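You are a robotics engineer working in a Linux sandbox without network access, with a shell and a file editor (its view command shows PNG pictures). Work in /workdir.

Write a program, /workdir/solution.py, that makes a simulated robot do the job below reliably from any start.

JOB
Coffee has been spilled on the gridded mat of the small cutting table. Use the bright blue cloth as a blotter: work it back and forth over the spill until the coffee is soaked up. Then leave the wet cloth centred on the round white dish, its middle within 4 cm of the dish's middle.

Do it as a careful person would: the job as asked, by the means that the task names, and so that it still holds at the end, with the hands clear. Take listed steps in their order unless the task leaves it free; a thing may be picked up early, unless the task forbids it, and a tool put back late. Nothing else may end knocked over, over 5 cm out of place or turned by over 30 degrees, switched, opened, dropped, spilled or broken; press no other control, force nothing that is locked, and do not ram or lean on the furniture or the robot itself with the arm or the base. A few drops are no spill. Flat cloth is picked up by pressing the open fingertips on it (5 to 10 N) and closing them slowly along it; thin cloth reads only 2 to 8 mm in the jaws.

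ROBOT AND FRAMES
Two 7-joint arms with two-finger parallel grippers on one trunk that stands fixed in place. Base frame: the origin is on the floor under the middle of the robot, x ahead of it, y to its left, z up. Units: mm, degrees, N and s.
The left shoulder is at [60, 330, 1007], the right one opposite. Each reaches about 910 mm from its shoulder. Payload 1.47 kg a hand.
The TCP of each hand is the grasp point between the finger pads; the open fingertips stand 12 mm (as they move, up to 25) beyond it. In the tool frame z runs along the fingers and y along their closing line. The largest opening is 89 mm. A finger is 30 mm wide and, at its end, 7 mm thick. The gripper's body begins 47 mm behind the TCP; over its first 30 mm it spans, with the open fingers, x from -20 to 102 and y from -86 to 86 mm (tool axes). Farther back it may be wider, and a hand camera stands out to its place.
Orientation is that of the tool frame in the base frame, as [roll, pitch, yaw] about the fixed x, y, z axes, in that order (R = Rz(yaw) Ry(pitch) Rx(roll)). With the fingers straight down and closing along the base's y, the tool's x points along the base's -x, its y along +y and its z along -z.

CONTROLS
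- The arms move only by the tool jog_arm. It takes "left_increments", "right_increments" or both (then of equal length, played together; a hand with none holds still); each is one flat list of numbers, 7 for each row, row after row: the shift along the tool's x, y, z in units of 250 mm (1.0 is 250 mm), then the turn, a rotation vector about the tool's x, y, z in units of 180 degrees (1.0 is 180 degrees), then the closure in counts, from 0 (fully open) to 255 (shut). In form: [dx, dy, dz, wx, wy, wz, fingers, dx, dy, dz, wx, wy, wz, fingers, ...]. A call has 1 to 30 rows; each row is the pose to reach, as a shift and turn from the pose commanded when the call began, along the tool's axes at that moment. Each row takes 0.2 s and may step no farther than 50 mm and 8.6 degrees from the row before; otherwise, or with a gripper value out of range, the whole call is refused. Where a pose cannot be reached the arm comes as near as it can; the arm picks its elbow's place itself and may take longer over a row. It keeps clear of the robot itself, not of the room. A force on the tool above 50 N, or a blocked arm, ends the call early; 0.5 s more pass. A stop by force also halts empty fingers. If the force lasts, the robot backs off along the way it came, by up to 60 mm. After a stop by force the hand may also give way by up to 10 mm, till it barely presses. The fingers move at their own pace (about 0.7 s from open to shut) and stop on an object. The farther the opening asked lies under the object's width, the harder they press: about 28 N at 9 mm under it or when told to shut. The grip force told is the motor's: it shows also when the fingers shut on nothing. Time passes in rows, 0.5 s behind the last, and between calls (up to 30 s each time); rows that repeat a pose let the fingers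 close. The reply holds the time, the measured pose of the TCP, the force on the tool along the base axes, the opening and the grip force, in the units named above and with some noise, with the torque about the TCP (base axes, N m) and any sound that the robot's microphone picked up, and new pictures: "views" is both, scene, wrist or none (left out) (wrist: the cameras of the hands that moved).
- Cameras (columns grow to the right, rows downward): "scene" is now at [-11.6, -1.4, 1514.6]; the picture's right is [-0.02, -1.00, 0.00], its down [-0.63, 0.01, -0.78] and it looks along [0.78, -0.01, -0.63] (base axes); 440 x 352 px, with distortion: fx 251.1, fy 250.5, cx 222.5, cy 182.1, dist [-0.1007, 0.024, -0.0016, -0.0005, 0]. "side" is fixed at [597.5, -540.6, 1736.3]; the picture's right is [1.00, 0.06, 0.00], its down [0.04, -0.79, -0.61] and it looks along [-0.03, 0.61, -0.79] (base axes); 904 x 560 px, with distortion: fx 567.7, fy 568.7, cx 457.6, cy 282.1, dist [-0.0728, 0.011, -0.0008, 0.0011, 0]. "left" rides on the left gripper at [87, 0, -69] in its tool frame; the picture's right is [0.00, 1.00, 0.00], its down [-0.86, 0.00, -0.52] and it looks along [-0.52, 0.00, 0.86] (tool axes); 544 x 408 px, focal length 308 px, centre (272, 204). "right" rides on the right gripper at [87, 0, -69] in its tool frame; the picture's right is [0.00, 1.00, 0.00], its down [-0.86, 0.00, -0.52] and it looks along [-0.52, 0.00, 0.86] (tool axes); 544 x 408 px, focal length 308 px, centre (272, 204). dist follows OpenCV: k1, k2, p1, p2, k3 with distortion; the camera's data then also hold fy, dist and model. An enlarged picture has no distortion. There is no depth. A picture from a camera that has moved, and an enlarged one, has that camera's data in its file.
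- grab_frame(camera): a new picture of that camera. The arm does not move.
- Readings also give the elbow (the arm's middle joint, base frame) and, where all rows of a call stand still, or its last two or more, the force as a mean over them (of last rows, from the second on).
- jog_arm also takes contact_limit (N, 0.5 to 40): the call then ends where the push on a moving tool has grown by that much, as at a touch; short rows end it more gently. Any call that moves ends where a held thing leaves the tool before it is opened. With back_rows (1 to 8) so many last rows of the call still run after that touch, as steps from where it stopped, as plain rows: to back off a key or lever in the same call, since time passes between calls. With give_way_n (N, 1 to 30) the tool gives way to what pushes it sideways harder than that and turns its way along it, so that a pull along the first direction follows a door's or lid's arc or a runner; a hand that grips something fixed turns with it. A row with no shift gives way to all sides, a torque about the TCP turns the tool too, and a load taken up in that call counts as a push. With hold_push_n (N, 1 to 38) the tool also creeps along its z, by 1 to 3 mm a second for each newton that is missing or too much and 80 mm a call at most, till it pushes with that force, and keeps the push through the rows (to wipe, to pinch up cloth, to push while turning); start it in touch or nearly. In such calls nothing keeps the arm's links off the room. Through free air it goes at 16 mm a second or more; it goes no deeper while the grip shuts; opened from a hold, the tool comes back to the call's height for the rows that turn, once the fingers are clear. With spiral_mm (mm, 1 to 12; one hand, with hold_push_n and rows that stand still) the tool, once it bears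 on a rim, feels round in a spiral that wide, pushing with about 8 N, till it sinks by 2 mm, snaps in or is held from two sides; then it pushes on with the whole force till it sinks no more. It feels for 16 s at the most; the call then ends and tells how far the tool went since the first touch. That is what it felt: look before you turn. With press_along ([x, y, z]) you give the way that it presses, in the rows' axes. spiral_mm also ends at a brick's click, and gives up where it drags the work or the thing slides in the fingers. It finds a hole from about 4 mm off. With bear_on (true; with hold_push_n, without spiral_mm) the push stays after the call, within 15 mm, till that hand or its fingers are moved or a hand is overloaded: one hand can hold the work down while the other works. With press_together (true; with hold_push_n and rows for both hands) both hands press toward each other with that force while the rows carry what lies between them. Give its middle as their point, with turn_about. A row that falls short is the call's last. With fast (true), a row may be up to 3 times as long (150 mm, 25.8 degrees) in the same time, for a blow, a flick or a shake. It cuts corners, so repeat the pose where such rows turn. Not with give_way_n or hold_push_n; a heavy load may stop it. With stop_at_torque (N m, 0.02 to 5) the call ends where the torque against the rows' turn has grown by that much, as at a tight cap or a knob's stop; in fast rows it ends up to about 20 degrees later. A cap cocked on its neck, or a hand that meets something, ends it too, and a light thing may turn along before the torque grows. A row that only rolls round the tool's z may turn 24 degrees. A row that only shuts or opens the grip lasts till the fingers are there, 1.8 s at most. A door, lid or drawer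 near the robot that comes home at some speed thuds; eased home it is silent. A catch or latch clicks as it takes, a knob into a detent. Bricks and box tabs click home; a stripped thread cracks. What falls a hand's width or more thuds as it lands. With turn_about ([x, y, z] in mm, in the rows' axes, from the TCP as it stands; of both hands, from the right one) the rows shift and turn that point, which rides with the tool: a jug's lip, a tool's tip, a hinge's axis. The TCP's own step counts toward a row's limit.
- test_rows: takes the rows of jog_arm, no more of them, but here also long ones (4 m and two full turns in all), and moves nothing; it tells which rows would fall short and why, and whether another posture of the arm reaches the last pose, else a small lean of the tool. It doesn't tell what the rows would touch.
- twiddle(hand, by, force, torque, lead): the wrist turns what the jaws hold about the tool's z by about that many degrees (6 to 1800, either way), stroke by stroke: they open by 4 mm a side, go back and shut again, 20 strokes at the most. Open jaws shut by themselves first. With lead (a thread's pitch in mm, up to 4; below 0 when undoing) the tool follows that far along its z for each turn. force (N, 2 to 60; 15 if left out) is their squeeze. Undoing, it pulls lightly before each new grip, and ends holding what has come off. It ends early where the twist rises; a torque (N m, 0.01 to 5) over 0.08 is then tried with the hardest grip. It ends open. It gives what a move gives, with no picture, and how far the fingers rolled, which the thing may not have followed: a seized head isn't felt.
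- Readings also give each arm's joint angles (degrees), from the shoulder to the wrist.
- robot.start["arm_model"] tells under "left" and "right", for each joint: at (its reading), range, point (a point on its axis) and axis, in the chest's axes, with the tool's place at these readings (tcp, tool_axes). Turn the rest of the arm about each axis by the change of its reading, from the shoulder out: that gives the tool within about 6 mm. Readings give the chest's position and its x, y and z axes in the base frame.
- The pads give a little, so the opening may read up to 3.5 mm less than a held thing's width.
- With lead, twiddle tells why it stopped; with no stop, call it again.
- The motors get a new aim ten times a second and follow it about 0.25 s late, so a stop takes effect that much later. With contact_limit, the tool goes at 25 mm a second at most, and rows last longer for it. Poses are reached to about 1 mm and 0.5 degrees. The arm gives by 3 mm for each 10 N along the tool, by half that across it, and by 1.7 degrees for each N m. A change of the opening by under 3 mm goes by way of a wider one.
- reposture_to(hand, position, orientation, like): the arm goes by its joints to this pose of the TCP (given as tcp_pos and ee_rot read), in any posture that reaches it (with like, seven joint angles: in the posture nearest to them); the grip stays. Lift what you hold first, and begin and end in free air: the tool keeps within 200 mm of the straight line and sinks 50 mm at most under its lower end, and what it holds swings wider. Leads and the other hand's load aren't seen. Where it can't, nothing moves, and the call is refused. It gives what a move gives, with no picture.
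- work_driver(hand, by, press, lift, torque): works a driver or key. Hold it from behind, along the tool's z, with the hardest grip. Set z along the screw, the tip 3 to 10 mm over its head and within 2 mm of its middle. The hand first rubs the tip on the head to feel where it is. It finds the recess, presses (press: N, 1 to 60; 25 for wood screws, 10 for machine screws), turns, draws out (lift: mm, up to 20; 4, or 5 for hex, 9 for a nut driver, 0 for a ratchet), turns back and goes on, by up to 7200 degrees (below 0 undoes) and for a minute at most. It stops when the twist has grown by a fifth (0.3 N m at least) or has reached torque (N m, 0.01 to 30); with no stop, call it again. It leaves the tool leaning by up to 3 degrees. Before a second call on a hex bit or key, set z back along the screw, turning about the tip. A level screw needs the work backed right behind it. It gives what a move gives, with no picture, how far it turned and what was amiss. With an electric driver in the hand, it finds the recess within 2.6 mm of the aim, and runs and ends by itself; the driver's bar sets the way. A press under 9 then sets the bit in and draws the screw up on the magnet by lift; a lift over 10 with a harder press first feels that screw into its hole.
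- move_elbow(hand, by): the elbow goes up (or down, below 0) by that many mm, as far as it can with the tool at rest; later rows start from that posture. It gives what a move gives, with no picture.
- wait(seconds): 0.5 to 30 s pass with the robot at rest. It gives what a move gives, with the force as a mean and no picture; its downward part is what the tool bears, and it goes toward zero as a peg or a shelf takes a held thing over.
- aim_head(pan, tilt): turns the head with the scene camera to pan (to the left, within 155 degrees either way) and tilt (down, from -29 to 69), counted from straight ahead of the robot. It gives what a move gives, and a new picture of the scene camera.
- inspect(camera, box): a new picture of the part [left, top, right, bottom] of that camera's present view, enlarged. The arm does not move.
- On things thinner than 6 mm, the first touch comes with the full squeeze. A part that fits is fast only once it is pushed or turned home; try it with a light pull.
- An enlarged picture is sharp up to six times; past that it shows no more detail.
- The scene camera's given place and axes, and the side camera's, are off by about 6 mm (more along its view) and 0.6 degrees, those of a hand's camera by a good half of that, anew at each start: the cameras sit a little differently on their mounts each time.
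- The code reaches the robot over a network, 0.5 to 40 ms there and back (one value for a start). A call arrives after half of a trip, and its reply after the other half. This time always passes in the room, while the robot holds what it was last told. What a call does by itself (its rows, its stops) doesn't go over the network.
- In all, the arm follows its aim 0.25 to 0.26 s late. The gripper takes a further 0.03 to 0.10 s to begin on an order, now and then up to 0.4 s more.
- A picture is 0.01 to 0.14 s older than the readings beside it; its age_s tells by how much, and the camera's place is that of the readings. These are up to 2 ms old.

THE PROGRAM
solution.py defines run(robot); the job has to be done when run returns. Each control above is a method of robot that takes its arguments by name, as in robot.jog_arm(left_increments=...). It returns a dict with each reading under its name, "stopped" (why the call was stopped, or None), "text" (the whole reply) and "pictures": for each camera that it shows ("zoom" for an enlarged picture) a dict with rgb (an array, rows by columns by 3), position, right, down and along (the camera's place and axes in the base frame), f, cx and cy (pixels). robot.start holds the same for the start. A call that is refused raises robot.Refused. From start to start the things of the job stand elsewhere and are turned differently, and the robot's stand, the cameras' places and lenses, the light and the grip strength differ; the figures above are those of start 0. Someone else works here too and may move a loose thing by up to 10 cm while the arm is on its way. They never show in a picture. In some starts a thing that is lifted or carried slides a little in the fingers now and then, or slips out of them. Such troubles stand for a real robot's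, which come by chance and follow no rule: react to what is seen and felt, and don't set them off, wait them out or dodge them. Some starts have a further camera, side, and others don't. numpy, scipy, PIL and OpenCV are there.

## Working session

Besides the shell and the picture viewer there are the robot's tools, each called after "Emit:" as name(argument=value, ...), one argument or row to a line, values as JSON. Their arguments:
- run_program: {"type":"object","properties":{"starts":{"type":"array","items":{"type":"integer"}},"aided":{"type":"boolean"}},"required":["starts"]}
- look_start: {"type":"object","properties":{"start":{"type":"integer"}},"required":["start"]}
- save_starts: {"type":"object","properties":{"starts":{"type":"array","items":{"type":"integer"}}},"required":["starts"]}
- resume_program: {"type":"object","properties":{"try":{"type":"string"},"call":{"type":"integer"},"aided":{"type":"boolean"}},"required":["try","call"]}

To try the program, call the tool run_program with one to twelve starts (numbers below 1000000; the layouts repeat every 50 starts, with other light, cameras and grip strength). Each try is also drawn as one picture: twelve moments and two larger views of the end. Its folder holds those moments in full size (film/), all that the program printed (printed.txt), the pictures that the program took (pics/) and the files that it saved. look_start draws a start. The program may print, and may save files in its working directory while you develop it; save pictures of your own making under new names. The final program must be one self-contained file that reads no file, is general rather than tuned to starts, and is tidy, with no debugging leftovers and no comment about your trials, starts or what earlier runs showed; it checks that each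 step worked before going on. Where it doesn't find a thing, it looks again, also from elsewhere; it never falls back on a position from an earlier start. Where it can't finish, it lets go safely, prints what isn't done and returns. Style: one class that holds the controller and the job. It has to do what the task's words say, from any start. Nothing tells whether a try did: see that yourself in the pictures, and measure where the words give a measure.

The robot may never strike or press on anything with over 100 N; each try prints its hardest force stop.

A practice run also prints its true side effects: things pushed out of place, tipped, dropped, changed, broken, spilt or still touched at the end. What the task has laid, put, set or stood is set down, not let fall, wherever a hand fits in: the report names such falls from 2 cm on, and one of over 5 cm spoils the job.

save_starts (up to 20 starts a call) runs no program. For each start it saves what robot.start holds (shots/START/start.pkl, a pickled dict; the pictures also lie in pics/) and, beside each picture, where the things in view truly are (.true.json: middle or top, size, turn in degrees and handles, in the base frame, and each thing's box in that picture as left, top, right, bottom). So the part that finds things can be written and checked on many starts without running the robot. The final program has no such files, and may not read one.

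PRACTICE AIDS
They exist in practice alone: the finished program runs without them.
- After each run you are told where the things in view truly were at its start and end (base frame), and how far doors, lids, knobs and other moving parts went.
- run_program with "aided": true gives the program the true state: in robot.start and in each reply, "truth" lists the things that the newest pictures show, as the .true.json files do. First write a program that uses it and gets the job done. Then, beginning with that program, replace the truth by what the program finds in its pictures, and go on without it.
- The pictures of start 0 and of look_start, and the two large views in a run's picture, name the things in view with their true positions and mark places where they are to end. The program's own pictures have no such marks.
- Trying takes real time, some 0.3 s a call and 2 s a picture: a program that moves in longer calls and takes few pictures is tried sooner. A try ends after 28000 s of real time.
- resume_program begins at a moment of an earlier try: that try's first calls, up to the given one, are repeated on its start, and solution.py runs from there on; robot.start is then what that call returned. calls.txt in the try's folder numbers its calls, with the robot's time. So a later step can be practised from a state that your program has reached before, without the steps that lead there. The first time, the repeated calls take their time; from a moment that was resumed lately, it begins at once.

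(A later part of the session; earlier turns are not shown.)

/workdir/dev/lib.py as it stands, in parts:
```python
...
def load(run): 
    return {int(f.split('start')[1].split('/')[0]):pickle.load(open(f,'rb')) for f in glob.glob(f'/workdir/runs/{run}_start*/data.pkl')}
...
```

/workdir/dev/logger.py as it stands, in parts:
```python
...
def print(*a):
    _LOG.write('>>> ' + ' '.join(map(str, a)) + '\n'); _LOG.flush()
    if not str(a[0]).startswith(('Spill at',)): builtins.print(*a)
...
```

```bash
cd /workdir; cat -n dev/main.py
```

```text
     1	"""Blot up the coffee with the blue cloth, then leave the cloth centred on the white dish.
     2	
     3	The left hand does the work, turned so that its camera is on the side away from
     4	the robot. Lengths are in mm, angles in degrees, places in the base frame.
     5	"""
     6	import cv2
     7	import numpy as np
     8	from scipy.signal import fftconvolve
     9	from scipy.spatial.transform import Rotation
    10	
    11	UP = np.array([0.0, 0.0, 1.0])
    12	
    13	
    14	class CoffeeBlotter:
    15	    # The hand.
    16	    FULL_OPENING = 89.0
    17	    NARROW_OPENING = 36.0       # fits inside the dish
    18	    SHUT = 255
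    19	    EMPTY_WIDTH = 1.0           # shut jaws read less than this without the cloth
    20	    TIP_OPEN, TIP_SHUT = 12.0, 25.0
    21	    FINGER_HALF_WIDTH, FINGER_THICKNESS = 15.0, 13.0
    22	    UNDERSIDE = ((-24, 51, -48), (-57, 18, -83), (-57, 18, -120), (-8, 86, -70))  # x, half y, z
    23	    STRETCH_MARGIN = 12.0
    24	
    25	    # The dish.
    26	    DISH_RADIUS, DISH_HEIGHT = 52.0, 35.0
    27	    DISH_MOUTH_RADII = (41.0, 42.5, 44.0)
    28	    DISH_MOVED = 15.0           # two sightings farther apart than this are not of the same place
    29	
    30	    # The mat's colour, to which the pictures are balanced.
    31	    MAT_RGB = np.array([180.0, 202.0, 212.0])
    32	
    33	    # The job.
    34	    LOOKOUTS = ((570, 200, 1220, 45), (680, 150, 1200, 32), (560, 100, 1240, 40),
    35	                (660, 300, 1200, 32), (520, 380, 1240, 45), (520, -20, 1260, 45))  # x, y, z, lean
    36	    VIEW_HEIGHT = 280.0
    37	    CARRY_HEIGHT = 190.0
    38	    PINCH_PUSH, WIPE_PUSH = 7.0, 3.0
    39	    WIPE_RANGE = 115.0          # how far from the spill's middle coffee is looked for
    40	    BLIND_ROUNDS = 3            # what cannot be made out of the spill's place is wiped this often
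    41	    FILM_ROUNDS = 5             # a faint tint that outlasts this many rounds is not coffee
    42	    FEW_DROPS = 200             # mm2 of coffee that are not worth taking the cloth up again for
    43	    OFF_MIDDLE = (24.0, 26.0, 30.0, 36.0)  # how far off the cloth may end, at each attempt to set it down
    44	    LONG_HANG = 85.0            # a cloth whose middle hangs lower than this is held by its edge
    45	    MAX_ROUNDS, MAX_REGRIPS, MAX_ALARMS, MAX_SETBACKS = 9, 3, 4, 12
    46	
    47	    def __init__(self, robot):
    48	        self.robot = robot
    49	        self.state = robot.start
    50	        self.grip = 0
    51	        self.read_arm_model()
    52	        self.table = None           # height of the mat
    53	        self.spill = None           # middle of the spill
    54	        self.coffee = None          # spots that still need wiping
    55	        self.cloth = None           # where the cloth was last known to be
    56	        self.dish = None            # middle of the dish, on the mat
    57	        self.head_picture = None
    58	        self.head_shift = np.zeros(3)
    59	        self.gains = {"left": np.ones(3, np.float32), "zoom": np.ones(3, np.float32)}
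    60	        self.rounds = self.regrips = self.placings = self.alarms = 0
    61	        self.pinches = []           # spots where the cloth could not be pinched
    62	        self.cloth_flat = True
    63	        self.cloth_on_dish = False
    64	
    65	    # ---------------------------------------------------------------- the job
    66	
    67	    def do_job(self):
    68	        try:
    69	            self.survey()
    70	            self.work()
    71	        except (RuntimeError, self.robot.Refused) as trouble:
    72	            print(f"Stopped: {trouble}")
    73	            self.let_go()
    74	        soaked_up = self.coffee is not None and not len(self.coffee)
    75	        if not soaked_up:
    76	            print("Not done: the coffee is not all soaked up.")
    77	        if not self.cloth_on_dish:
    78	            print("Not done: the cloth is not centred on the dish.")
    79	        if soaked_up and self.cloth_on_dish:
    80	            print("Done: the coffee is soaked up and the cloth lies centred on the dish.")
    81	
    82	    def work(self):
    83	        """Take the next step that is due, until the cloth lies on the dish."""
    84	        setbacks = 0
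    85	        while not self.cloth_on_dish:
    86	            if self.placings == len(self.OFF_MIDDLE):
    87	                raise RuntimeError("the cloth does not stay in the middle of the dish")
    88	            try:
    89	                self.next_step()
    90	            except (RuntimeError, self.robot.Refused) as trouble:
    91	                setbacks += 1
    92	                if setbacks > self.MAX_SETBACKS:
    93	                    raise
    94	                print(f"Trying again: {trouble}")
    95	
    96	    def next_step(self):
    97	        self.rise()
    98	        if not self.feels_cloth():
    99	            self.pick_up_cloth()
   100	        self.hold_aside()
   101	        if self.cloth_hang() > self.LONG_HANG and self.regrips < self.MAX_REGRIPS:
   102	            self.regrips += 1
   103	            print("The cloth hangs by its edge: laying it down to take it by the middle.")
   104	            self.lay_on_mat()
   105	            return
   106	        if self.rounds:
   107	            self.coffee = self.coffee_left()
   108	            print(f"After round {self.rounds} of wiping, {len(self.coffee)} mm2 of the mat are wet.")
   109	        if len(self.coffee) and self.rounds < self.MAX_ROUNDS:
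   110	            self.wipe()
   111	        else:
   112	            self.set_on_dish()
   113	            self.check_end()
   114	
   115	    def survey(self):
   116	        """Find the mat's height, the spill, the cloth and the dish."""
   117	        # The wrist has room for this turn only by way of the camera facing right.
   118	        self.move([420, 230, 1200], self.attitude(-90, 0))
   119	        sightings = []
   120	        for x, y, z, lean in self.LOOKOUTS:
   121	            picture = self.balance("left", self.move([x, y, z], self.attitude(0, lean), look=True))
   122	            puddle = self.puddle_mask(picture)
   123	            if puddle is None:
   124	                continue
   125	            sightings.append((picture["position"], self.middle_ray(picture, puddle)))
   126	            self.spill = self.cross_rays(sightings)
   127	            if self.spill is not None:
   128	                break
   129	        else:
   130	            raise RuntimeError("no spill is to be seen")
   131	        self.table = self.spill[2]
   132	        self.coffee = self.on_plane(picture, puddle, self.table)
   133	        self.aim_head_at_spill()
   134	        self.cloth = self.spill.copy()
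   135	        cloth = self.cloth_in(picture)
   136	        if cloth is not None:
   137	            self.cloth = cloth.mean(axis=0)
   138	        self.dish = self.dish_in(picture, self.spill, 330)
   139	        if self.dish is None:
   140	            self.search_dish()
   141	        print(f"Spill at {self.spill.round()}, dish at {self.dish.round()}.")
   142	
   143	    def aim_head_at_spill(self):
   144	        """Point the head at the spill, and match its view to the hand camera's."""
   145	        way = self.spill - self.robot.start["pictures"]["scene"]["position"]
   146	        self.state = self.robot.aim_head(
   147	            pan=float(np.degrees(np.arctan2(way[1], way[0]))),
   148	            tilt=float(np.degrees(np.arctan2(-way[2], np.hypot(way[0], way[1])))))
   149	        self.head_picture = self.state["pictures"]["scene"]
   150	        picture = self.balance("zoom", self.zoom(self.spill, 135))
   151	        puddle = self.puddle_mask(picture)
   152	        if puddle is not None:
   153	            shift = self.spill - self.plane_middle(picture, puddle, self.table)
   154	            if np.linalg.norm(shift) < 50:
   155	                self.head_shift = shift
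   156	
   157	    # -------------------------------------------------------- taking the cloth
   158	
   159	    def pick_up_cloth(self):
   160	        self.set_opening(self.FULL_OPENING)
   161	        picture, cloth = self.search_cloth()
   162	        self.note_dish(self.covered_dish_in(picture))
   163	        spot, heading, lean, opening = self.plan_pinch(picture, cloth)
   164	        turn = self.attitude(heading, lean)
   165	        touch = spot + UP * self.tip_drop(turn, opening)
   166	        back = -turn.apply([0, 0, 1])
   167	        self.move(self.within_reach(touch + 80 * back + 40 * UP, heading, lean), turn)
   168	        self.set_opening(opening)
   169	        near = self.within_reach(touch + 15 * back + 50 * UP, heading, lean)
   170	        self.expect_unmoved(picture, self.move(near, turn, step=25, look=True))
   171	        self.pinches.append(spot)
   172	        if not (self.feel_to(touch + (20 if self.cloth_flat else 40) * UP, 3.0) or self.feel_to(touch - 25 * UP, 3.0)):
   173	            raise RuntimeError("the fingers met nothing where the cloth should lie")
   174	        felt = self.pose()[0][2] - self.tip_drop(turn, opening) - 1.0
   175	        if felt > self.table + self.DISH_HEIGHT - 7:
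   176	            raise RuntimeError("the fingers met something above the mat")
   177	        if self.cloth_flat:
   178	            self.expect_unmoved(picture, self.hand_picture())
   179	            self.set_table(felt)
   180	        self.cloth_flat = False
   181	        grips = [self.grip] * 2 + list(np.linspace(self.grip, self.SHUT, 18)) + [self.SHUT] * 3
   182	        self.press([self.pose()[0]] * len(grips), self.PINCH_PUSH, grips)
   183	        if not self.feels_cloth():
   184	            raise RuntimeError("the fingers shut on nothing")
   185	        self.pinches.clear()
   186	        self.rise()
   187	
   188	    def search_cloth(self):
   189	        """Look down on the whole cloth; return that picture and the cloth's spots."""
   190	        for place in self.search_places(self.cloth):
   191	            for _ in range(3):
   192	                picture = self.look_down(place)
   193	                cloth = self.cloth_in(picture)
   194	                if cloth is None:
   195	                    break
   196	                self.cloth = cloth.mean(axis=0)
   197	                if self.apart(self.cloth, place) < 50:
   198	                    return picture, cloth
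   199	                place = self.cloth
   200	        raise RuntimeError("the cloth is not to be seen")
   201	
   202	    def plan_pinch(self, picture, cloth):
   203	        """The pinch nearest the cloth's middle that is in reach and spares the dish."""
   204	        middle = cloth.mean(axis=0)
   205	        half = 200
   206	        view, seen = self.top_view(picture, middle, self.table, half)
   207	        blue = self.cloth_colour(view) & seen
   208	        firm = cv2.morphologyEx((blue | self.mat_colour(view)).astype(np.uint8), cv2.MORPH_CLOSE,
   209	                                np.ones((11, 11), np.uint8)) > 0
   210	
   211	        def share(mask, points):
   212	            cells = np.clip(np.round(points[:, :2] - middle[:2]).astype(int) + half, 0, 2 * half)
   213	            return mask[cells[:, 0], cells[:, 1]].mean()
   214	
   215	        steps = np.arange(-100.0, 101.0, 8.0) + 4.0
   216	        options = [(np.hypot(dx, dy) + 0.25 * abs(swing) + extra, middle + [dx, dy, 0], swing, opening)
   217	                   for dx in steps for dy in steps for swing in (0, -30, 30, -60, 60, -85, 85)
   218	                   for opening, extra in ((self.FULL_OPENING, 0), (self.NARROW_OPENING, 25))]
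   219	        options.append((self.apart(middle, self.dish) + 10, self.dish, 0, self.NARROW_OPENING))
   220	        options.sort(key=lambda option: option[0] + 20 * sum(self.apart(option[1], old) < 12 for old in self.pinches))
   221	        for steepest in (40, 54):
   222	            for _, spot, swing, opening in options:
   223	                heading = self.heading_to(spot) + swing
   224	                along, across = self.level_axes(heading)
   225	                line = spot + np.outer(np.linspace(-0.5, 0.5, 13) * opening, across)
   226	                swept = np.vstack([line - 12 * along, line, line + 12 * along])
   227	                if share(blue, swept) < 0.5:
   228	                    continue
   229	                lean = self.least_lean(spot + 20 * UP, heading, 10, steepest)
   230	                if lean is None:
   231	                    continue
   232	                if spot is self.dish or (share(firm, swept) > 0.95
   233	                                         and self.spares_dish(spot, self.attitude(heading, lean), opening)):
   234	                    return spot, heading, lean, opening
   235	        raise RuntimeError("the cloth lies where the hand cannot take it")
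   236	
   237	    def spares_dish(self, spot, turn, opening):
   238	        """Whether the hand, with its fingertips on the mat at that spot, is clear of the dish."""
   239	        span = opening / 2 + self.FINGER_THICKNESS
   240	        edges = [(x, span, z) for x in (-16, 16) for z in (self.tip_length(opening), 0, -15, -30)] + list(self.UNDERSIDE)
   241	        outline = [(x, y, z) for x, half, z in edges for y in np.linspace(-half, half, 7)]
   242	        points = spot + UP * self.tip_drop(turn, opening) + turn.apply(outline)
   243	        low = points[points[:, 2] < self.table + self.DISH_HEIGHT + 6]
   244	        return np.linalg.norm((low - self.dish)[:, :2], axis=1).min() > self.DISH_RADIUS + 10
   245	
   246	    def expect_unmoved(self, before, now):
   247	        """Raise if the cloth no longer lies where the earlier picture showed it."""
   248	        for raised in (0,) if self.cloth_flat else (0, 12, 24, 36, 48):
   249	            old, old_seen = self.top_view(before, self.cloth, self.table + raised, 220)
   250	            new, new_seen = self.top_view(now, self.cloth, self.table + raised, 220)
   251	            both = old_seen & new_seen & ~self.hand_colour(old) & ~self.hand_colour(new)
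   252	            was, lies = (np.argwhere(self.cloth_colour(view) & both) for view in (old, new))
   253	            if len(was) < 500 or (len(lies) > 0.4 * len(was) and self.apart(was.mean(axis=0), lies.mean(axis=0)) < 16):
   254	                return
   255	        raise RuntimeError("the cloth has been moved")
   256	
   257	    def feels_cloth(self):
   258	        return self.grip == self.SHUT and self.state["left_grip_width"] > self.EMPTY_WIDTH
   259	
   260	    def expect_cloth(self):
   261	        """Raise if the cloth has left the fingers; it then lies about under them."""
   262	        self.cloth = self.on_mat(self.pose()[0])
   263	        if not self.feels_cloth():
   264	            raise RuntimeError("the cloth has slipped out of the fingers")
   265	
   266	    def cloth_hang(self):
   267	        """How far the middle of the held cloth hangs under the TCP, as the head sees it."""
< truncated lines 268-536 >
...drawn toward the shoulder as far as that lean needs."""
   537	        inward = -5 * self.level_axes(self.heading_to(point))[0]
   538	        for _ in range(100):
   539	            if self.reaches(point, heading, lean):
   540	                break
   541	            point = point + inward
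   542	        return point
   543	
   544	    def jog(self, poses, grips=None, **options):
   545	        """Play poses, given in the base frame, as the rows of one call."""
   546	        here, facing = self.pose()
   547	        grips = [self.grip] * len(poses) if grips is None else grips
   548	        rows = []
   549	        for (point, turn), grip in zip(poses, grips):
   550	            rows += [*facing.inv().apply(point - here) / 250, *(facing.inv() * turn).as_rotvec() / np.pi, round(grip)]
   551	        self.state = self.robot.jog_arm(left_increments=[float(value) for value in rows], **options)
   552	        self.grip = round(grips[-1])
   553	
   554	    def move(self, point, turn, step=40.0, look=False):
   555	        """Go straight to a pose, easing in and out; with look, return the hand's picture there."""
   556	        point = np.array(point, float)
   557	        for _ in range(5):
   558	            here, facing = self.pose()
   559	            swing = (facing.inv() * turn).as_rotvec()
   560	            needed = np.pi / 2 * max(np.linalg.norm(point - here) / step, np.degrees(np.linalg.norm(swing)) / 8)
   561	            count = int(np.clip(np.ceil(needed), 1, 29))
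   562	            part = count / max(needed, count)
   563	            shares = part * (1 - np.cos(np.pi * np.r_[1:count + 1, count] / count)) / 2
   564	            self.jog([(here + s * (point - here), facing * Rotation.from_rotvec(s * swing)) for s in shares],
   565	                     **({"views": "wrist"} if look and part == 1 else {}))
   566	            self.expect_no_stop()
   567	            if part == 1:
   568	                break
   569	        if np.linalg.norm(self.pose()[0] - point) > 15:
   570	            raise RuntimeError("the arm fell short of its aim")
   571	        return self.picture_in(self.state, "left") if look else None
   572	
   573	    def expect_no_stop(self):
   574	        if self.state["stopped"]:
   575	            if self.grip == self.SHUT:
   576	                self.expect_cloth()
   577	            raise RuntimeError(self.state["stopped"])
   578	
   579	    def hover(self, point, look=False):
   580	        heading = self.heading_to(point)
   581	        lean = self.least_lean(point, heading, 15, 35) or 35
   582	        return self.move(self.within_reach(point, heading, lean), self.attitude(heading, lean), look=look)
   583	
   584	    def rise(self):
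   585	        """Lift the hand to carrying height, drawing it in where the arm is too short."""
   586	        here, turn = self.pose()
   587	        if here[2] < self.table + self.CARRY_HEIGHT - 5:
   588	            _, pitch, heading = turn.as_euler("xyz", degrees=True)
   589	            self.move(self.within_reach(self.on_mat(here) + self.CARRY_HEIGHT * UP, heading, -pitch), turn, step=25)
   590	
   591	    def look_down(self, place):
   592	        """A picture from above with that place a little over its middle, clear of the fingers."""
   593	        self.rise()
   594	        heading = self.heading_to(place)
   595	        wanted = self.on_mat(place) - 100 * self.level_axes(heading)[0] + self.VIEW_HEIGHT * UP
   596	        point = self.within_reach(wanted, heading, 30)
   597	        lean = 30 + np.degrees(np.arctan2(self.apart(point, wanted), self.VIEW_HEIGHT + 100))
   598	        return self.move(point, self.attitude(heading, min(lean, 55)), look=True)
   599	
   600	    def feel_to(self, point, force):
   601	        """Go slowly toward a point; tell whether the hand touched something on the way."""
   602	        here, turn = self.pose()
   603	        count = int(np.clip(np.ceil(np.linalg.norm(point - here) / 4), 1, 30))
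   604	        self.jog([(place, turn) for place in np.linspace(here, point, count + 1)[1:]], contact_limit=force)
   605	        return bool(self.state["stopped"])
   606	
   607	    def press(self, points, force, grips=None):
   608	        """Go through the points while pushing down on the mat with that force."""
   609	        turn = self.pose()[1]
   610	        self.jog([(point, turn) for point in points], grips, hold_push_n=force,
   611	                 press_along=[float(value) for value in turn.inv().apply(-UP)])
   612	
   613	    def set_opening(self, width, rows=2):
   614	        counts = self.SHUT * (1 - width / self.FULL_OPENING)
   615	        if round(counts) != self.grip:
   616	            self.jog([self.pose()] * rows, list(np.linspace(self.grip, counts, rows + 1)[1:]))
   617	
   618	    def release(self, width):
   619	        self.set_opening(width, rows=3)
   620	        self.rise()
   621	
   622	    # ---------------------------------------------------------------- pictures
   623	
   624	    def picture_in(self, reply, camera):
   625	        picture = reply["pictures"][camera]
   626	        return {**picture, "rgb": picture["rgb"] * self.gains[camera]}
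   627	
   628	    def balance(self, camera, picture):
   629	        """Learn a camera's cast and brightness from a picture whose pale part is the mat; return it corrected."""
   630	        light = picture["rgb"].sum(axis=2)
   631	        low, high = np.percentile(light, [65, 85])
   632	        pale = np.median(picture["rgb"][(light >= low) & (light <= high)], axis=0) + 1
   633	        gain = (self.MAT_RGB / pale).astype(np.float32)
   634	        self.gains[camera] *= gain
   635	        return {**picture, "rgb": picture["rgb"] * gain}
   636	
   637	    def hand_picture(self):
   638	        return self.picture_in(self.robot.grab_frame(camera="left"), "left")
   639	
   640	    def zoom(self, point, radius):
   641	        """The head camera's enlarged view of that radius round a point."""
   642	        whole = self.head_picture
   643	        rows, columns = whole["rgb"].shape[:2]
   644	        half = whole["f"] * radius / np.linalg.norm(point - whole["position"]) * np.array([1.0, rows / columns])
   645	        middle = np.clip(self.project(whole, point - self.head_shift)[0], half, [columns, rows] - half)
   646	        box = [int(round(value)) for value in (*(middle - half), *(middle + half))]
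   647	        picture = self.picture_in(self.robot.inspect(camera="scene", box=box), "zoom")
   648	        return {**picture, "position": picture["position"] + self.head_shift}
   649	
   650	    @staticmethod
   651	    def project(picture, points):
   652	        """Pixels of points (lens distortion aside), and their depths."""
   653	        way = points - picture["position"]
   654	        depth = way @ picture["along"]
   655	        flat = np.stack([way @ picture["right"], way @ picture["down"]], axis=-1)
   656	        return picture["f"] * flat / np.maximum(depth, 1.0)[..., None] + [picture["cx"], picture["cy"]], depth
   657	
   658	    @staticmethod
   659	    def rays(picture, pixels):
   660	        flat = (pixels - [picture["cx"], picture["cy"]]) / picture["f"]
   661	        return picture["along"] + flat @ np.array([picture["right"], picture["down"]])
   662	
   663	    def middle_ray(self, picture, mask):
   664	        """The ray to the middle of a level patch, scaled to sink by 1."""
   665	        rays = self.rays(picture, np.argwhere(mask)[:, ::-1])
   666	        return np.average(rays / -rays[:, 2:], axis=0, weights=np.abs(rays[:, 2]) ** -3)
   667	
   668	    def plane_middle(self, picture, mask, height):
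   669	        return picture["position"] + self.middle_ray(picture, mask) * (picture["position"][2] - height)
   670	
   671	    def on_plane(self, picture, mask, height):
   672	        rays = self.rays(picture, np.argwhere(mask)[:, ::-1])
   673	        return picture["position"] + rays / -rays[:, 2:] * (picture["position"][2] - height)
   674	
   675	    @staticmethod
   676	    def cross_rays(sightings):
   677	        """Where the last ray meets an earlier one, or None."""
   678	        eye, ray = sightings[-1]
   679	        for other_eye, other_ray in sightings[:-1]:
   680	            (depth, other_depth), *_ = np.linalg.lstsq(np.c_[ray, -other_ray], other_eye - eye, rcond=None)
   681	            point, other_point = eye + depth * ray, other_eye + other_depth * other_ray
   682	            if (np.linalg.norm(point - other_point) < 8 and np.linalg.norm(ray - other_ray) > 0.15
   683	                    and 200 < depth < 700):
   684	                return (point + other_point) / 2
   685	        return None
   686	
   687	    @staticmethod
   688	    def grid(middle, height, half):
   689	        steps = np.arange(-half, half + 1.0)
   690	        x, y = np.meshgrid(middle[0] + steps, middle[1] + steps, indexing="ij")
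   691	        return np.dstack([x, y, np.full_like(x, height)])
   692	
   693	    def top_view(self, picture, middle, height, half):
   694	        """The picture laid on a level plane, 1 mm a cell (rows along x), and which cells it covers."""
   695	        pixels, depth = self.project(picture, self.grid(middle, height, half))
   696	        rows, columns = picture["rgb"].shape[:2]
   697	        seen = (depth > 1) & np.all((pixels >= 0) & (pixels <= [columns - 1, rows - 1]), axis=2)
   698	        view = cv2.remap(np.ascontiguousarray(picture["rgb"]), pixels.astype(np.float32), None, cv2.INTER_LINEAR,
   699	                         borderMode=cv2.BORDER_REPLICATE)
   700	        return view, seen
   701	
   702	    # ---------------------------------------------------------- finding things
   703	
   704	    @staticmethod
   705	    def grown(mask, by):
   706	        return cv2.dilate(mask.astype(np.uint8), cv2.getStructuringElement(cv2.MORPH_ELLIPSE, (2 * by + 1,) * 2)) > 0
   707	
   708	    @staticmethod
   709	    def large_parts(mask, least):
   710	        _, labels, stats, _ = cv2.connectedComponentsWithStats(mask.astype(np.uint8))
   711	        return mask & (stats[labels, cv2.CC_STAT_AREA] >= least)
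   712	
   713	    def largest_part(self, mask, gap):
   714	        """The largest patch of the mask, bridging small gaps."""
   715	        _, labels = cv2.connectedComponents(self.grown(mask, gap).astype(np.uint8))
   716	        return mask & (labels == np.bincount(labels[mask], minlength=1).argmax())
   717	
   718	    @staticmethod
   719	    def cloth_colour(rgb):
   720	        """Strong blue, or teal where the cloth is wet."""
   721	        red, green, blue = cv2.split(cv2.GaussianBlur(rgb, (0, 0), 1.0))
   722	        top = np.maximum(green, blue)
   723	        mask = (red < 0.47 * top) & (top - red > 16) & (green > 1.25 * red) & (blue > 0.75 * green)
   724	        return cv2.morphologyEx(mask.astype(np.uint8), cv2.MORPH_OPEN, np.ones((3, 3), np.uint8)) > 0
   725	
   726	    @staticmethod
   727	    def mat_colour(rgb):
   728	        """Pale and not warm."""
   729	        red, green, blue = cv2.split(rgb)
   730	        return (blue > 0.45 * np.percentile(blue, 90)) & (blue > 0.92 * np.maximum(red, green))
   731	
   732	    @staticmethod
   733	    def hand_colour(rgb):
   734	        """The black of the fingers."""
   735	        top = rgb.max(axis=2)
   736	        mask = (top < 72) & (top - rgb.min(axis=2) < 22)
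   737	        return cv2.morphologyEx(mask.astype(np.uint8), cv2.MORPH_OPEN, np.ones((5, 5), np.uint8)) > 0
   738	
   739	    def puddle_mask(self, picture):
   740	        """The largest brown patch with the mat all round it, its pale glare included; or None."""
   741	        rgb = picture["rgb"]
   742	        red, green, blue = cv2.split(cv2.GaussianBlur(rgb, (0, 0), 0.8))
   743	        brown = (red > 1.35 * blue + 8) & (red > 1.1 * green)
   744	        warm = cv2.morphologyEx((red > 1.06 * blue).astype(np.uint8), cv2.MORPH_CLOSE, np.ones((5, 5), np.uint8))
   745	        outlines, _ = cv2.findContours(warm, cv2.RETR_LIST, cv2.CHAIN_APPROX_SIMPLE)
   746	        mat = self.mat_colour(rgb)
   747	        for outline in sorted(outlines, key=cv2.contourArea, reverse=True):
   748	            left, top, width, height = cv2.boundingRect(outline)
   749	            inside = left > 2 and top > 2 and left + width < rgb.shape[1] - 2 and top + height < rgb.shape[0] - 2
   750	            if not inside or cv2.contourArea(outline) < 150:
   751	                continue
   752	            patch = cv2.fillConvexPoly(np.zeros_like(warm), cv2.convexHull(outline), 1) > 0
   753	            if brown[patch].mean() > 0.1 and mat[self.grown(patch, 8) & ~self.grown(patch, 3)].mean() > 0.88:
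   754	                return patch
   755	        return None
   756	
   757	    def cloth_in(self, picture, raised=5.0):
   758	        """Spots that the cloth covers, taken to lie that high over the mat; or None."""
   759	        half = 450
   760	        view, seen = self.top_view(picture, self.spill, self.table + raised, half)
   761	        blue = self.largest_part(self.cloth_colour(view) & seen, 4)
   762	        return self.grid(self.spill, self.table, half)[blue] if blue.sum() > 1200 else None
   763	
   764	    def covered_dish_in(self, picture):
   765	        """Like dish_in, but the dish may be half hidden by the cloth."""
   766	        return self.dish_in(picture, self.dish, 130, least_shown=0.5)
   767	
   768	    def dish_in(self, picture, near, half, least_shown=0.9):
   769	        """The dish's middle on the mat, or None: its mouth is a sharp circle, dark within and bright without."""
   770	        margin = 50
   771	        view, seen = self.top_view(picture, near, self.table + self.DISH_HEIGHT, half + margin)
   772	        shown = ~self.grown(~seen | self.cloth_colour(view) | self.hand_colour(view), 4)
   773	        light = np.log(view.mean(axis=2) + 10)
   774	        slope_x, slope_y = np.gradient(cv2.GaussianBlur(light, (0, 0), 1.2) - cv2.GaussianBlur(light, (0, 0), 4.0))
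   775	        weight = shown / (np.hypot(slope_x, slope_y) + 0.008)
   776	        x, y = np.mgrid[-margin:margin + 1, -margin:margin + 1]
   777	        distance = np.hypot(x, y) + 1e-9
   778	        best = 0.0
   779	        for radius in self.DISH_MOUTH_RADII:
   780	            ring = np.exp(-0.5 * (distance - radius) ** 2)
   781	            ring /= ring.sum()
   782	            outward = -(fftconvolve(slope_x * weight, ring * x / distance, "valid")
   783	                        + fftconvolve(slope_y * weight, ring * y / distance, "valid"))
   784	            best = np.maximum(best, outward / np.maximum(fftconvolve(shown.astype(float), ring, "valid"), least_shown))
   785	        self.dish_score = best.max()
   786	        if best.max() < 0.49:
   787	            return None
   788	        return self.grid(near, self.table, half).reshape(-1, 3)[best.argmax()]
   789	
   790	
   791	def run(robot):
   792	    CoffeeBlotter(robot).do_job()
```

```bash
cd /workdir; sed -n 266,540p dev/main.py
```

```text
    def cloth_hang(self):
        """How far the middle of the held cloth hangs under the TCP, as the head sees it."""
        tcp, turn = self.pose()
        picture = self.zoom(tcp - 80 * UP, 190)
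        blue = self.cloth_colour(picture["rgb"])
        tips, depth = self.project(picture, tcp + turn.apply([0, 0, self.TIP_SHUT]))
        pixels = np.argwhere(self.largest_part(blue, 4))[:, ::-1]
        if not len(pixels) or np.linalg.norm(pixels - tips, axis=1).min() * depth / picture["f"] > 45:
            self.set_opening(self.FULL_OPENING)
            raise RuntimeError("no cloth is to be seen in the fingers")
        ray = self.rays(picture, pixels.mean(axis=0))
        way = tcp - picture["position"]
        return way[2] - ray[2] * (way[:2] @ way[:2]) / (ray[:2] @ way[:2])

    def lay_on_mat(self):
        """Lay the held cloth out on the spill's place, drawing it along as it comes down."""
        along, toward, room = self.wiping_axes()
        along = along * np.sign(along @ (self.spill - self.shoulder))
        middle = self.spill + min(0.0, room - 40) * toward
        first, last = middle + 50 * along, middle - 50 * along
        turn = self.upright_for([first + self.CARRY_HEIGHT * UP, last + 60 * UP], 15)
        self.move(first + self.CARRY_HEIGHT * UP, turn)
        self.move(first + 130 * UP, turn, step=20)
        self.move(last + UP * (self.tip_drop(turn) + 10), turn, step=20)
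        self.cloth = middle
        self.release(self.FULL_OPENING / 2)

    # ----------------------------------------------------------------- wiping

    def hold_aside(self):
        """Hold the cloth over the mat beyond the spill, where the head sees both, and check the dish."""
        along, across = self.level_axes(self.heading_to(self.spill))
        aside = self.spill + 75 * along - 45 * across + self.CARRY_HEIGHT * UP
        self.hover(aside)
        self.expect_cloth()
        dish = self.dish_by_head()
        if dish is None:
            self.sight_dish()
            self.hover(aside)
            self.expect_cloth()
        elif self.apart(dish, self.dish) > self.DISH_MOVED:
            self.dish = dish

    def coffee_left(self, drops_only=False):
        """Spots where the mat still shows drops or a film of coffee."""
        half = int(self.WIPE_RANGE) + 15
        picture = self.zoom(self.spill, 135)
        view, seen = self.top_view(picture, self.spill, self.table, half)
        spots = self.grid(self.spill, self.table, half)
        distance = np.linalg.norm(spots - self.spill, axis=2)
        core = distance < 30
        free = seen & (distance < self.WIPE_RANGE) & ~self.grown(self.cloth_colour(view) | self.hand_colour(view), 5)
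        if free[core].mean() < 0.3:
            raise RuntimeError("the spill's place is hidden from the head")
        eye = picture["position"]
        for height in np.linspace(0, self.DISH_HEIGHT, 5):
            hidden = eye + (self.dish + height * UP - eye) * (eye[2] - self.table) / (eye[2] - self.table - height)
            free &= np.linalg.norm(spots - hidden, axis=2) > self.DISH_RADIUS + 12
        smooth = cv2.GaussianBlur(view, (0, 0), 1.0) + 8
        yellow = np.log((smooth[..., 0] + smooth[..., 1]) / (2 * smooth[..., 2]))
        # Overexposure falsifies the hue: toward yellow where blue is clipped, away from it elsewhere.
        clipped = view > 248 * self.gains["zoom"]
        yellow -= max((np.median(yellow[part]) for part in (free, free & ~clipped.any(axis=2)) if part.any()), default=0)
        free &= ~self.grown(clipped[..., 2], 1)
        wet = self.large_parts(free & (yellow > 0.12), 4)
        if self.rounds < self.FILM_ROUNDS and not drops_only:
            wet |= self.large_parts(free & (yellow > 0.04), 40)
        if self.rounds < self.BLIND_ROUNDS and not drops_only:
            wet |= self.large_parts(core & ~free, 100)
        return spots[wet]

    def wipe(self):
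        """Work the cloth back and forth over the coffee, lane by lane."""
        along, toward, room = self.wiping_axes()
        extent = (self.coffee - self.spill) @ np.c_[along, toward]
        low, high = extent.min(axis=0), extent.max(axis=0)
        ahead, aside = np.clip((low + high) / 2, -70, 70)
        length, width = np.clip((high - low) / 2, [42, 15], [60, 30])
        lanes = np.minimum(aside + np.linspace(-width, width, 4), room)[::(-1) ** self.rounds]
        stroke = ahead + np.linspace(-length, length, int(np.ceil(length / 7)) + 1)
        path = [(s, lanes[0]) for s in stroke[stroke <= ahead][::-1]]
        path += [(s, lane) for lane in lanes for s in np.r_[stroke, stroke[::-1]]]
        path = self.spill + np.array(path) @ np.array([along, toward])

        above = path[0] + 150 * UP
        turn = self.upright_for([above, *(path + 35 * UP)], 15)
        touch = path[0] + UP * self.tip_drop(turn)
        self.move(above, turn)
        self.expect_cloth()
        self.expect_dish()
        self.move(touch + UP * (self.DISH_HEIGHT + 10), turn, step=25)
        if not self.feel_to(touch - 14 * UP, 3.0):
            raise RuntimeError("the cloth did not meet the mat")
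        if self.pose()[0][2] > touch[2] + self.DISH_HEIGHT - 10:
            raise RuntimeError("the cloth met something above the mat")
        self.rounds += 1
        for part in np.array_split(path, int(np.ceil(len(path) / 30))):
            self.expect_cloth()
            self.expect_dish()
            self.press(part + UP * (self.pose()[0][2] - self.table), self.WIPE_PUSH)
            self.expect_no_stop()
        self.rise()

    def wiping_axes(self):
        """The way of strokes that pass the dish, the way to the dish, and how far the fingers may go that way."""
        way = self.dish - self.spill
        toward, along = self.level_axes(np.degrees(np.arctan2(way[1], way[0])))
        clearance = max(38 - 4 * self.rounds, 26)
        return along, toward, np.linalg.norm(way) - self.DISH_RADIUS - clearance

    # ---------------------------------------------------- putting the cloth away

    def set_on_dish(self):
        """Lower the cloth into the dish till the fingertips are under the rim, and let go."""
        self.sight_dish()
        above = self.dish + self.CARRY_HEIGHT * UP
        turn = self.upright_for([above], 10)
        seen_at = self.dish_by_head()
        for point, step in ((above, 25), (self.dish + UP * (self.DISH_HEIGHT + 50), 15)):
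            self.move(point, turn, step=step)
            self.expect_cloth()
            self.expect_dish(seen_at)
        self.feel_to(self.dish + UP * (self.tip_drop(turn) + self.DISH_HEIGHT - 13), 2.0)
        self.expect_cloth()
        self.expect_dish(seen_at)
        self.placings += 1
        self.release(self.NARROW_OPENING)

    def sight_dish(self):
        """Find the dish with the hand camera, holding the cloth over the mat beside it."""
        for beside, ahead in ((130, 30), (160, 0), (140, -40)):
            along, across = self.level_axes(self.heading_to(self.dish))
            side = np.sign((self.spill - self.dish) @ across) or 1.0
            place = self.dish + side * beside * across + ahead * along + self.CARRY_HEIGHT * UP
            dish = self.dish_in(self.hover(place, look=True), self.dish, 160)
            self.expect_cloth()
            if dish is not None:
                self.dish = dish
                return
            self.note_dish(self.dish_by_head())
        self.search_dish()

    def search_dish(self):
        for place in self.search_places(self.spill if self.dish is None else self.dish):
            dish = self.dish_in(self.look_down(place), place, 280)
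            if dish is not None:
                self.note_dish(dish)
                return
        raise RuntimeError("the dish is not to be seen")

    def dish_by_head(self):
        return self.dish_in(self.zoom(self.dish, 200), self.dish, 130)

    def expect_dish(self, seen_at=None):
        """Raise if the head now sees the dish elsewhere than it was."""
        dish = self.dish_by_head() if self.alarms < self.MAX_ALARMS else None
        if dish is not None and self.apart(dish, self.dish if seen_at is None else seen_at) > self.DISH_MOVED:
            self.alarms += 1
            self.dish = dish
            raise RuntimeError("the dish has been moved")

    def note_dish(self, place):
        if place is not None:
            self.dish = place

    def check_end(self):
        """With the hand clear, measure where the cloth lies and look at the mat once more."""
        self.set_opening(self.FULL_OPENING)
        picture = self.look_down(self.dish)
        self.note_dish(self.covered_dish_in(picture))
        cloth = self.cloth_in(picture, self.DISH_HEIGHT)
        if cloth is None:
            raise RuntimeError("the cloth is not on the dish")
        self.cloth = cloth.mean(axis=0)
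        off = self.apart(self.cloth, self.dish)
        print(f"The cloth's middle lies {off:.0f} mm from the dish's.")
        if self.placings == 1 and self.rounds < self.MAX_ROUNDS:
            coffee = self.coffee_left(drops_only=True)
            if len(coffee) > self.FEW_DROPS:
                self.coffee = coffee
                raise RuntimeError("there is still coffee on the mat")
        self.cloth_on_dish = off < self.OFF_MIDDLE[self.placings - 1]

    def let_go(self):
        """Put down whatever is held and take the hand clear."""
        if self.table is None:
            return
        try:
            self.rise()
            if self.feels_cloth():
                self.lay_on_mat()
        except (RuntimeError, self.robot.Refused) as trouble:
            print(f"Could not put the cloth down and take the hand clear: {trouble}")
        if self.grip == self.SHUT:
            self.set_opening(self.NARROW_OPENING)

    # ------------------------------------------------------ places on the mat

    def set_table(self, height):
        self.head_shift[2] += height - self.table
        self.table = height
        for place in (self.spill, self.cloth, self.dish, self.coffee):
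            place[..., 2] = height

    def on_mat(self, point):
        return np.array([point[0], point[1], self.table])

    def search_places(self, first):
        around = ((0, 0), (200, 0), (120, 180), (120, -220), (-60, 180), (-60, -220), (330, 0))
        return [first.copy()] + [self.spill + [dx, dy, 0] for dx, dy in around]

    @staticmethod
    def apart(one, other):
        return np.linalg.norm((one - other)[:2])

    # ------------------------------------------------------------------ the arm

    def read_arm_model(self):
        model = self.state["arm_model"]["left"]
        joints = np.array(model["point"], float)
        shoulder, elbow, wrist, flange = joints[[1, 3, 5, 6]]
        axis = np.array(model["axis"][6], float)
        self.shoulder = np.array(self.state["chest position"]) + shoulder @ np.array(self.state["chest axes"])
        self.arm_length = np.linalg.norm(elbow - shoulder) + np.linalg.norm(wrist - elbow)
        self.hand_length = abs((np.array(model["tcp"]) - wrist) @ axis)
        self.wrist_offset = np.linalg.norm(np.cross(flange - wrist, axis))

    def pose(self):
        return (np.array(self.state["left_tcp_pos"], float),
                Rotation.from_euler("xyz", self.state["left_ee_rot"], degrees=True))

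    @staticmethod
    def attitude(heading, lean):
        """Fingers down and leaning toward the heading, the camera on that side."""
        return Rotation.from_euler("xyz", [180, -lean, heading], degrees=True)

    @staticmethod
    def level_axes(heading):
        angle = np.radians(heading)
        return np.array([np.cos(angle), np.sin(angle), 0]), np.array([-np.sin(angle), np.cos(angle), 0])

    def heading_to(self, point):
        way = point - self.shoulder
        return np.degrees(np.arctan2(way[1], way[0]))

    def tip_length(self, opening):
        """How far the fingertips stand beyond the TCP."""
        return self.TIP_SHUT - (self.TIP_SHUT - self.TIP_OPEN) * (opening / self.FULL_OPENING) ** 2

    def tip_drop(self, turn, opening=0.0):
        """How far the lowest edge of the fingertips lies under the TCP."""
        tip = self.tip_length(opening)
        return -turn.apply([[-self.FINGER_HALF_WIDTH, 0, tip], [self.FINGER_HALF_WIDTH, 0, tip]])[:, 2].min()

    def reaches(self, point, heading, lean):
        fingers = self.level_axes(heading)[0] * np.sin(np.radians(lean)) - UP * np.cos(np.radians(lean))
        way = point - self.hand_length * fingers - self.shoulder
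        lengthwise = way @ fingers
        crosswise = np.linalg.norm(way - lengthwise * fingers) - self.wrist_offset
        return np.hypot(lengthwise, crosswise) < self.arm_length - self.STRETCH_MARGIN

    def least_lean(self, point, heading, least, most):
        return next((lean for lean in range(least, most + 1) if self.reaches(point, heading, lean)), None)

    def upright_for(self, points, least):
        """The most upright attitude, facing the first point, in which all the points are in reach."""
        heading = self.heading_to(points[0])
        return self.attitude(heading, max(self.least_lean(point, heading, least, 45) or 45 for point in points))

    def within_reach(self, point, heading, lean):
        """The point, drawn toward the shoulder as far as that lean needs."""
        inward = -5 * self.level_axes(self.heading_to(point))[0]
        for _ in range(100):
            if self.reaches(point, heading, lean):
                break
```

```bash
cd /workdir; cat dev/logger.py; cat dev/mk.py; ls runs/020_start514 runs/020_start514/*
```

```text
import builtins, sys, time, pickle
_LOG = open('log.txt', 'w')
def print(*a):
    _LOG.write('>>> ' + ' '.join(map(str, a)) + '\n'); _LOG.flush()
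    if not str(a[0]).startswith(('Spill at',)): builtins.print(*a)
class Spy:
    def __init__(s, r): s.r = r; s.Refused = r.Refused; s.start = r.start; s.n = 0; s.hook = None; s.data = []; s.tr = {}
    def __getattr__(s, name):
        f = getattr(s.r, name)
        def call(**kw):
            st = []; fr = sys._getframe(1)
            while fr and fr.f_code.co_name not in ('next_step', 'do_job', 'run'):
                st.append(fr.f_code.co_name); fr = fr.f_back
            tag = '<'.join(x for x in st if x != 'jog')
            r = s.hook(name, kw, tag, f) if s.hook else f(**kw)
            s.n += 1
            for t in r.get('truth', []) or []: s.tr[t['name']] = t
            T = ' '.join(f"{t['name'][:4]}={[int(x) for x in t['centre']]}" for t in r.get('truth', []) or [] if t['name'][:3] in ('blu', 'pin'))
            if 'left_tcp_pos' in r:
                _LOG.write(f"{s.n} [{r['clock']:.0f}] {tag} p={[round(x) for x in r['left_tcp_pos']]} lean={-r['left_ee_rot'][1]:.0f} Fz={r['left_wrist_force'][2]} w={r['left_grip_width']} gf={r['left_grip_force']} {T} {('STOP '+r['stopped'][:90]) if r['stopped'] else ''} {r.get('sound','') or r.get('sounds','')}\n")
            else: _LOG.write(f"{s.n} {name} {tag} {T}\n")
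            _LOG.flush()
            for c, p in (r.get('pictures') or {}).items(): s.data.append(dict(n=s.n, tag=tag, cam=c, pic=p, truth=dict(s.tr)))
            return r
        return call
def run(robot):
    spy = Spy(robot); job = Job(spy) if 'Job' in globals() else CoffeeBlotter(spy)
    try: job.do_job()
    finally: pickle.dump(spy.data, open('data.pkl', 'wb'))
import sys,json,glob
D={}
for k in range(20):
    for f in glob.glob(f'/workdir/shots/{k}/pics/*.true.json'):
        for t in json.load(open(f))['things']:
            if t['name']=='pin dish': D[k]=t['centre'][:2]
s=open('/workdir/dev/main.py').read()+open('/workdir/dev/logger.py').read()
if len(sys.argv)>1: s+=f"\nDISHES={D}\nSCEN={eval(sys.stdin.read())}\n"+open('/workdir/dev/faults.py').read()
compile(s,'s','exec'); open('/workdir/solution.py','w').write(s)
runs/020_start514/calls.txt
runs/020_start514/data.pkl
runs/020_start514/film.png
runs/020_start514/log.txt
runs/020_start514/printed.txt
runs/020_start514/solution.py

runs/020_start514:
calls.txt
data.pkl
film
film.png
log.txt
pics
printed.txt
solution.py

runs/020_start514/film:
00_0s.png
01_0s.png
02_0s.png
03_0s.png
04_0s.png
05_0s.png
06_3s.png
07_3s.png
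08_3s.png
09_3s.png
10_3s.png
11_3s.png

runs/020_start514/pics:
000_left.json
000_left.png
000_right.json
000_right.png
000_scene.json
000_scene.png
000_side.json
000_side.png
```

Emit:
save_starts(
  starts=[514],
)

```text
shots/514: start.pkl, pics/000_scene.true.json, pics/000_right.true.json, pics/000_left.true.json, pics/000_side.true.json
```

```bash
cd /workdir; python3 -c "
import pickle
s=pickle.load(open('shots/514/start.pkl','rb'))
for k,v in s.items():
    if k not in ('pictures','text'): print(k,v)
print(s['text'])
"
```

```text
stopped None
clock 0.0
left_tcp_pos [395.3, 300.3, 1134.5]
left_ee_rot [180.0, 0.0, 180.0]
left_wrist_force [-0.7, -0.3, -1.1]
left_moment [-0.02, -0.02, -0.01]
left_grip_width 88.8
left_grip_force 0.0
left_joint angles [-66.0, -43.4, 42.5, 112.0, 28.3, 101.4, 153.7]
left_elbow [19.9, 155.4, 1245.0]
right_tcp_pos [370.4, -127.2, 1187.6]
right_ee_rot [180.0, 0.0, 180.0]
right_wrist_force [-0.2, -0.4, 0.6]
right_moment [0.0, 0.0, 0.0]
right_grip_width 88.9
right_grip_force 0.0
right_joint angles [58.2, -17.3, -19.2, 96.8, -5.7, 99.6, -141.1]
right_elbow [50.3, -372.1, 1299.4]
chest position [-0.1, -0.0, 1007.1]
chest axes [[1.0, -0.0004, 0.0], [0.0004, 1.0, 0.0], [0.0, 0.0, 1.0]]
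head pan, tilt [9.4, 51.7]
arm_model {'left': {'at': [-66.0, -43.4, 42.52, 111.96, 28.28, 101.42, 153.73], 'range': [[-175.0, 175.0], [-116.0, 118.0], [-175.0, 175.0], [-3.0, 181.0], [-175.0, 175.0], [-95.0, 178.0], [-175.0, 175.0]], 'point': [[60.0, 330.0, 0.0], [60.0, 330.0, 0.0], [-21.9, 146.1, 212.9], [22.0, 157.3, 239.5], [327.2, 266.9, 374.2], [327.2, 266.9, 374.2], [395.4, 300.5, 277.2]], 'axis': [[0.0, 0.0, -1.0], [-0.9135, 0.4068, 0.0], [0.2795, 0.6276, -0.7266], [-0.4735, 0.7484, 0.4644], [-0.8792, -0.4334, -0.1979], [-0.4422, 0.8969, -0.0001], [0.0, 0.0001, 1.0]], 'slides': [False, False, False, False, False, False, False], 'tcp': [395.4, 300.5, 127.4], 'tool_axes': [[-1.0, 0.0004, 0.0], [0.0004, 1.0, -0.0001], [0.0, -0.0001, -1.0]]}, 'right': {'at': [58.22, -17.32, -19.16, 96.81, -5.69, 99.56, -141.06], 'range': [[-175.0, 175.0], [-116.0, 118.0], [-175.0, 175.0], [-3.0, 181.0], [-175.0, 175.0], [-95.0, 178.0], [-175.0, 175.0]], 'point': [[60.0, -330.0, 0.0], [60.0, -330.0, 0.0], [14.1, -404.1, 279.7], [53.6, -373.0, 294.5], [311.3, -174.8, 427.4], [311.3, -174.8, 427.4], [370.4, -127.1, 330.4]], 'axis': [[0.0, 0.0, 1.0], [-0.85, 0.5267, 0.0], [-0.1568, -0.2531, 0.9547], [-0.6379, 0.7639, 0.0977], [0.7672, 0.6195, 0.1661], [-0.6282, 0.778, 0.0], [0.0, 0.0, -1.0]], 'slides': [False, False, False, False, False, False, False], 'tcp': [370.4, -127.1, 180.6], 'tool_axes': [[-1.0, 0.0004, 0.0], [0.0004, 1.0, 0.0], [0.0, 0.0, -1.0]]}}
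clock: 0.0
left_tcp_pos: [395.3, 300.3, 1134.5]
left_ee_rot: [180.0, 0.0, 180.0]
left_wrist_force: [-0.7, -0.3, -1.1]
left_moment: [-0.02, -0.02, -0.01]
left_grip_width: 88.8
left_grip_force: 0.0
left_joint angles: [-66.0, -43.4, 42.5, 112.0, 28.3, 101.4, 153.7]
left_elbow: [19.9, 155.4, 1245.0]
right_tcp_pos: [370.4, -127.2, 1187.6]
right_ee_rot: [180.0, 0.0, 180.0]
right_wrist_force: [-0.2, -0.4, 0.6]
right_moment: [0.0, 0.0, 0.0]
right_grip_width: 88.9
right_grip_force: 0.0
right_joint angles: [58.2, -17.3, -19.2, 96.8, -5.7, 99.6, -141.1]
right_elbow: [50.3, -372.1, 1299.4]
chest position: [-0.1, -0.0, 1007.1]
chest axes: [[1.0, -0.0004, 0.0], [0.0004, 1.0, 0.0], [0.0, 0.0, 1.0]]
head pan, tilt: [9.4, 51.7]
```

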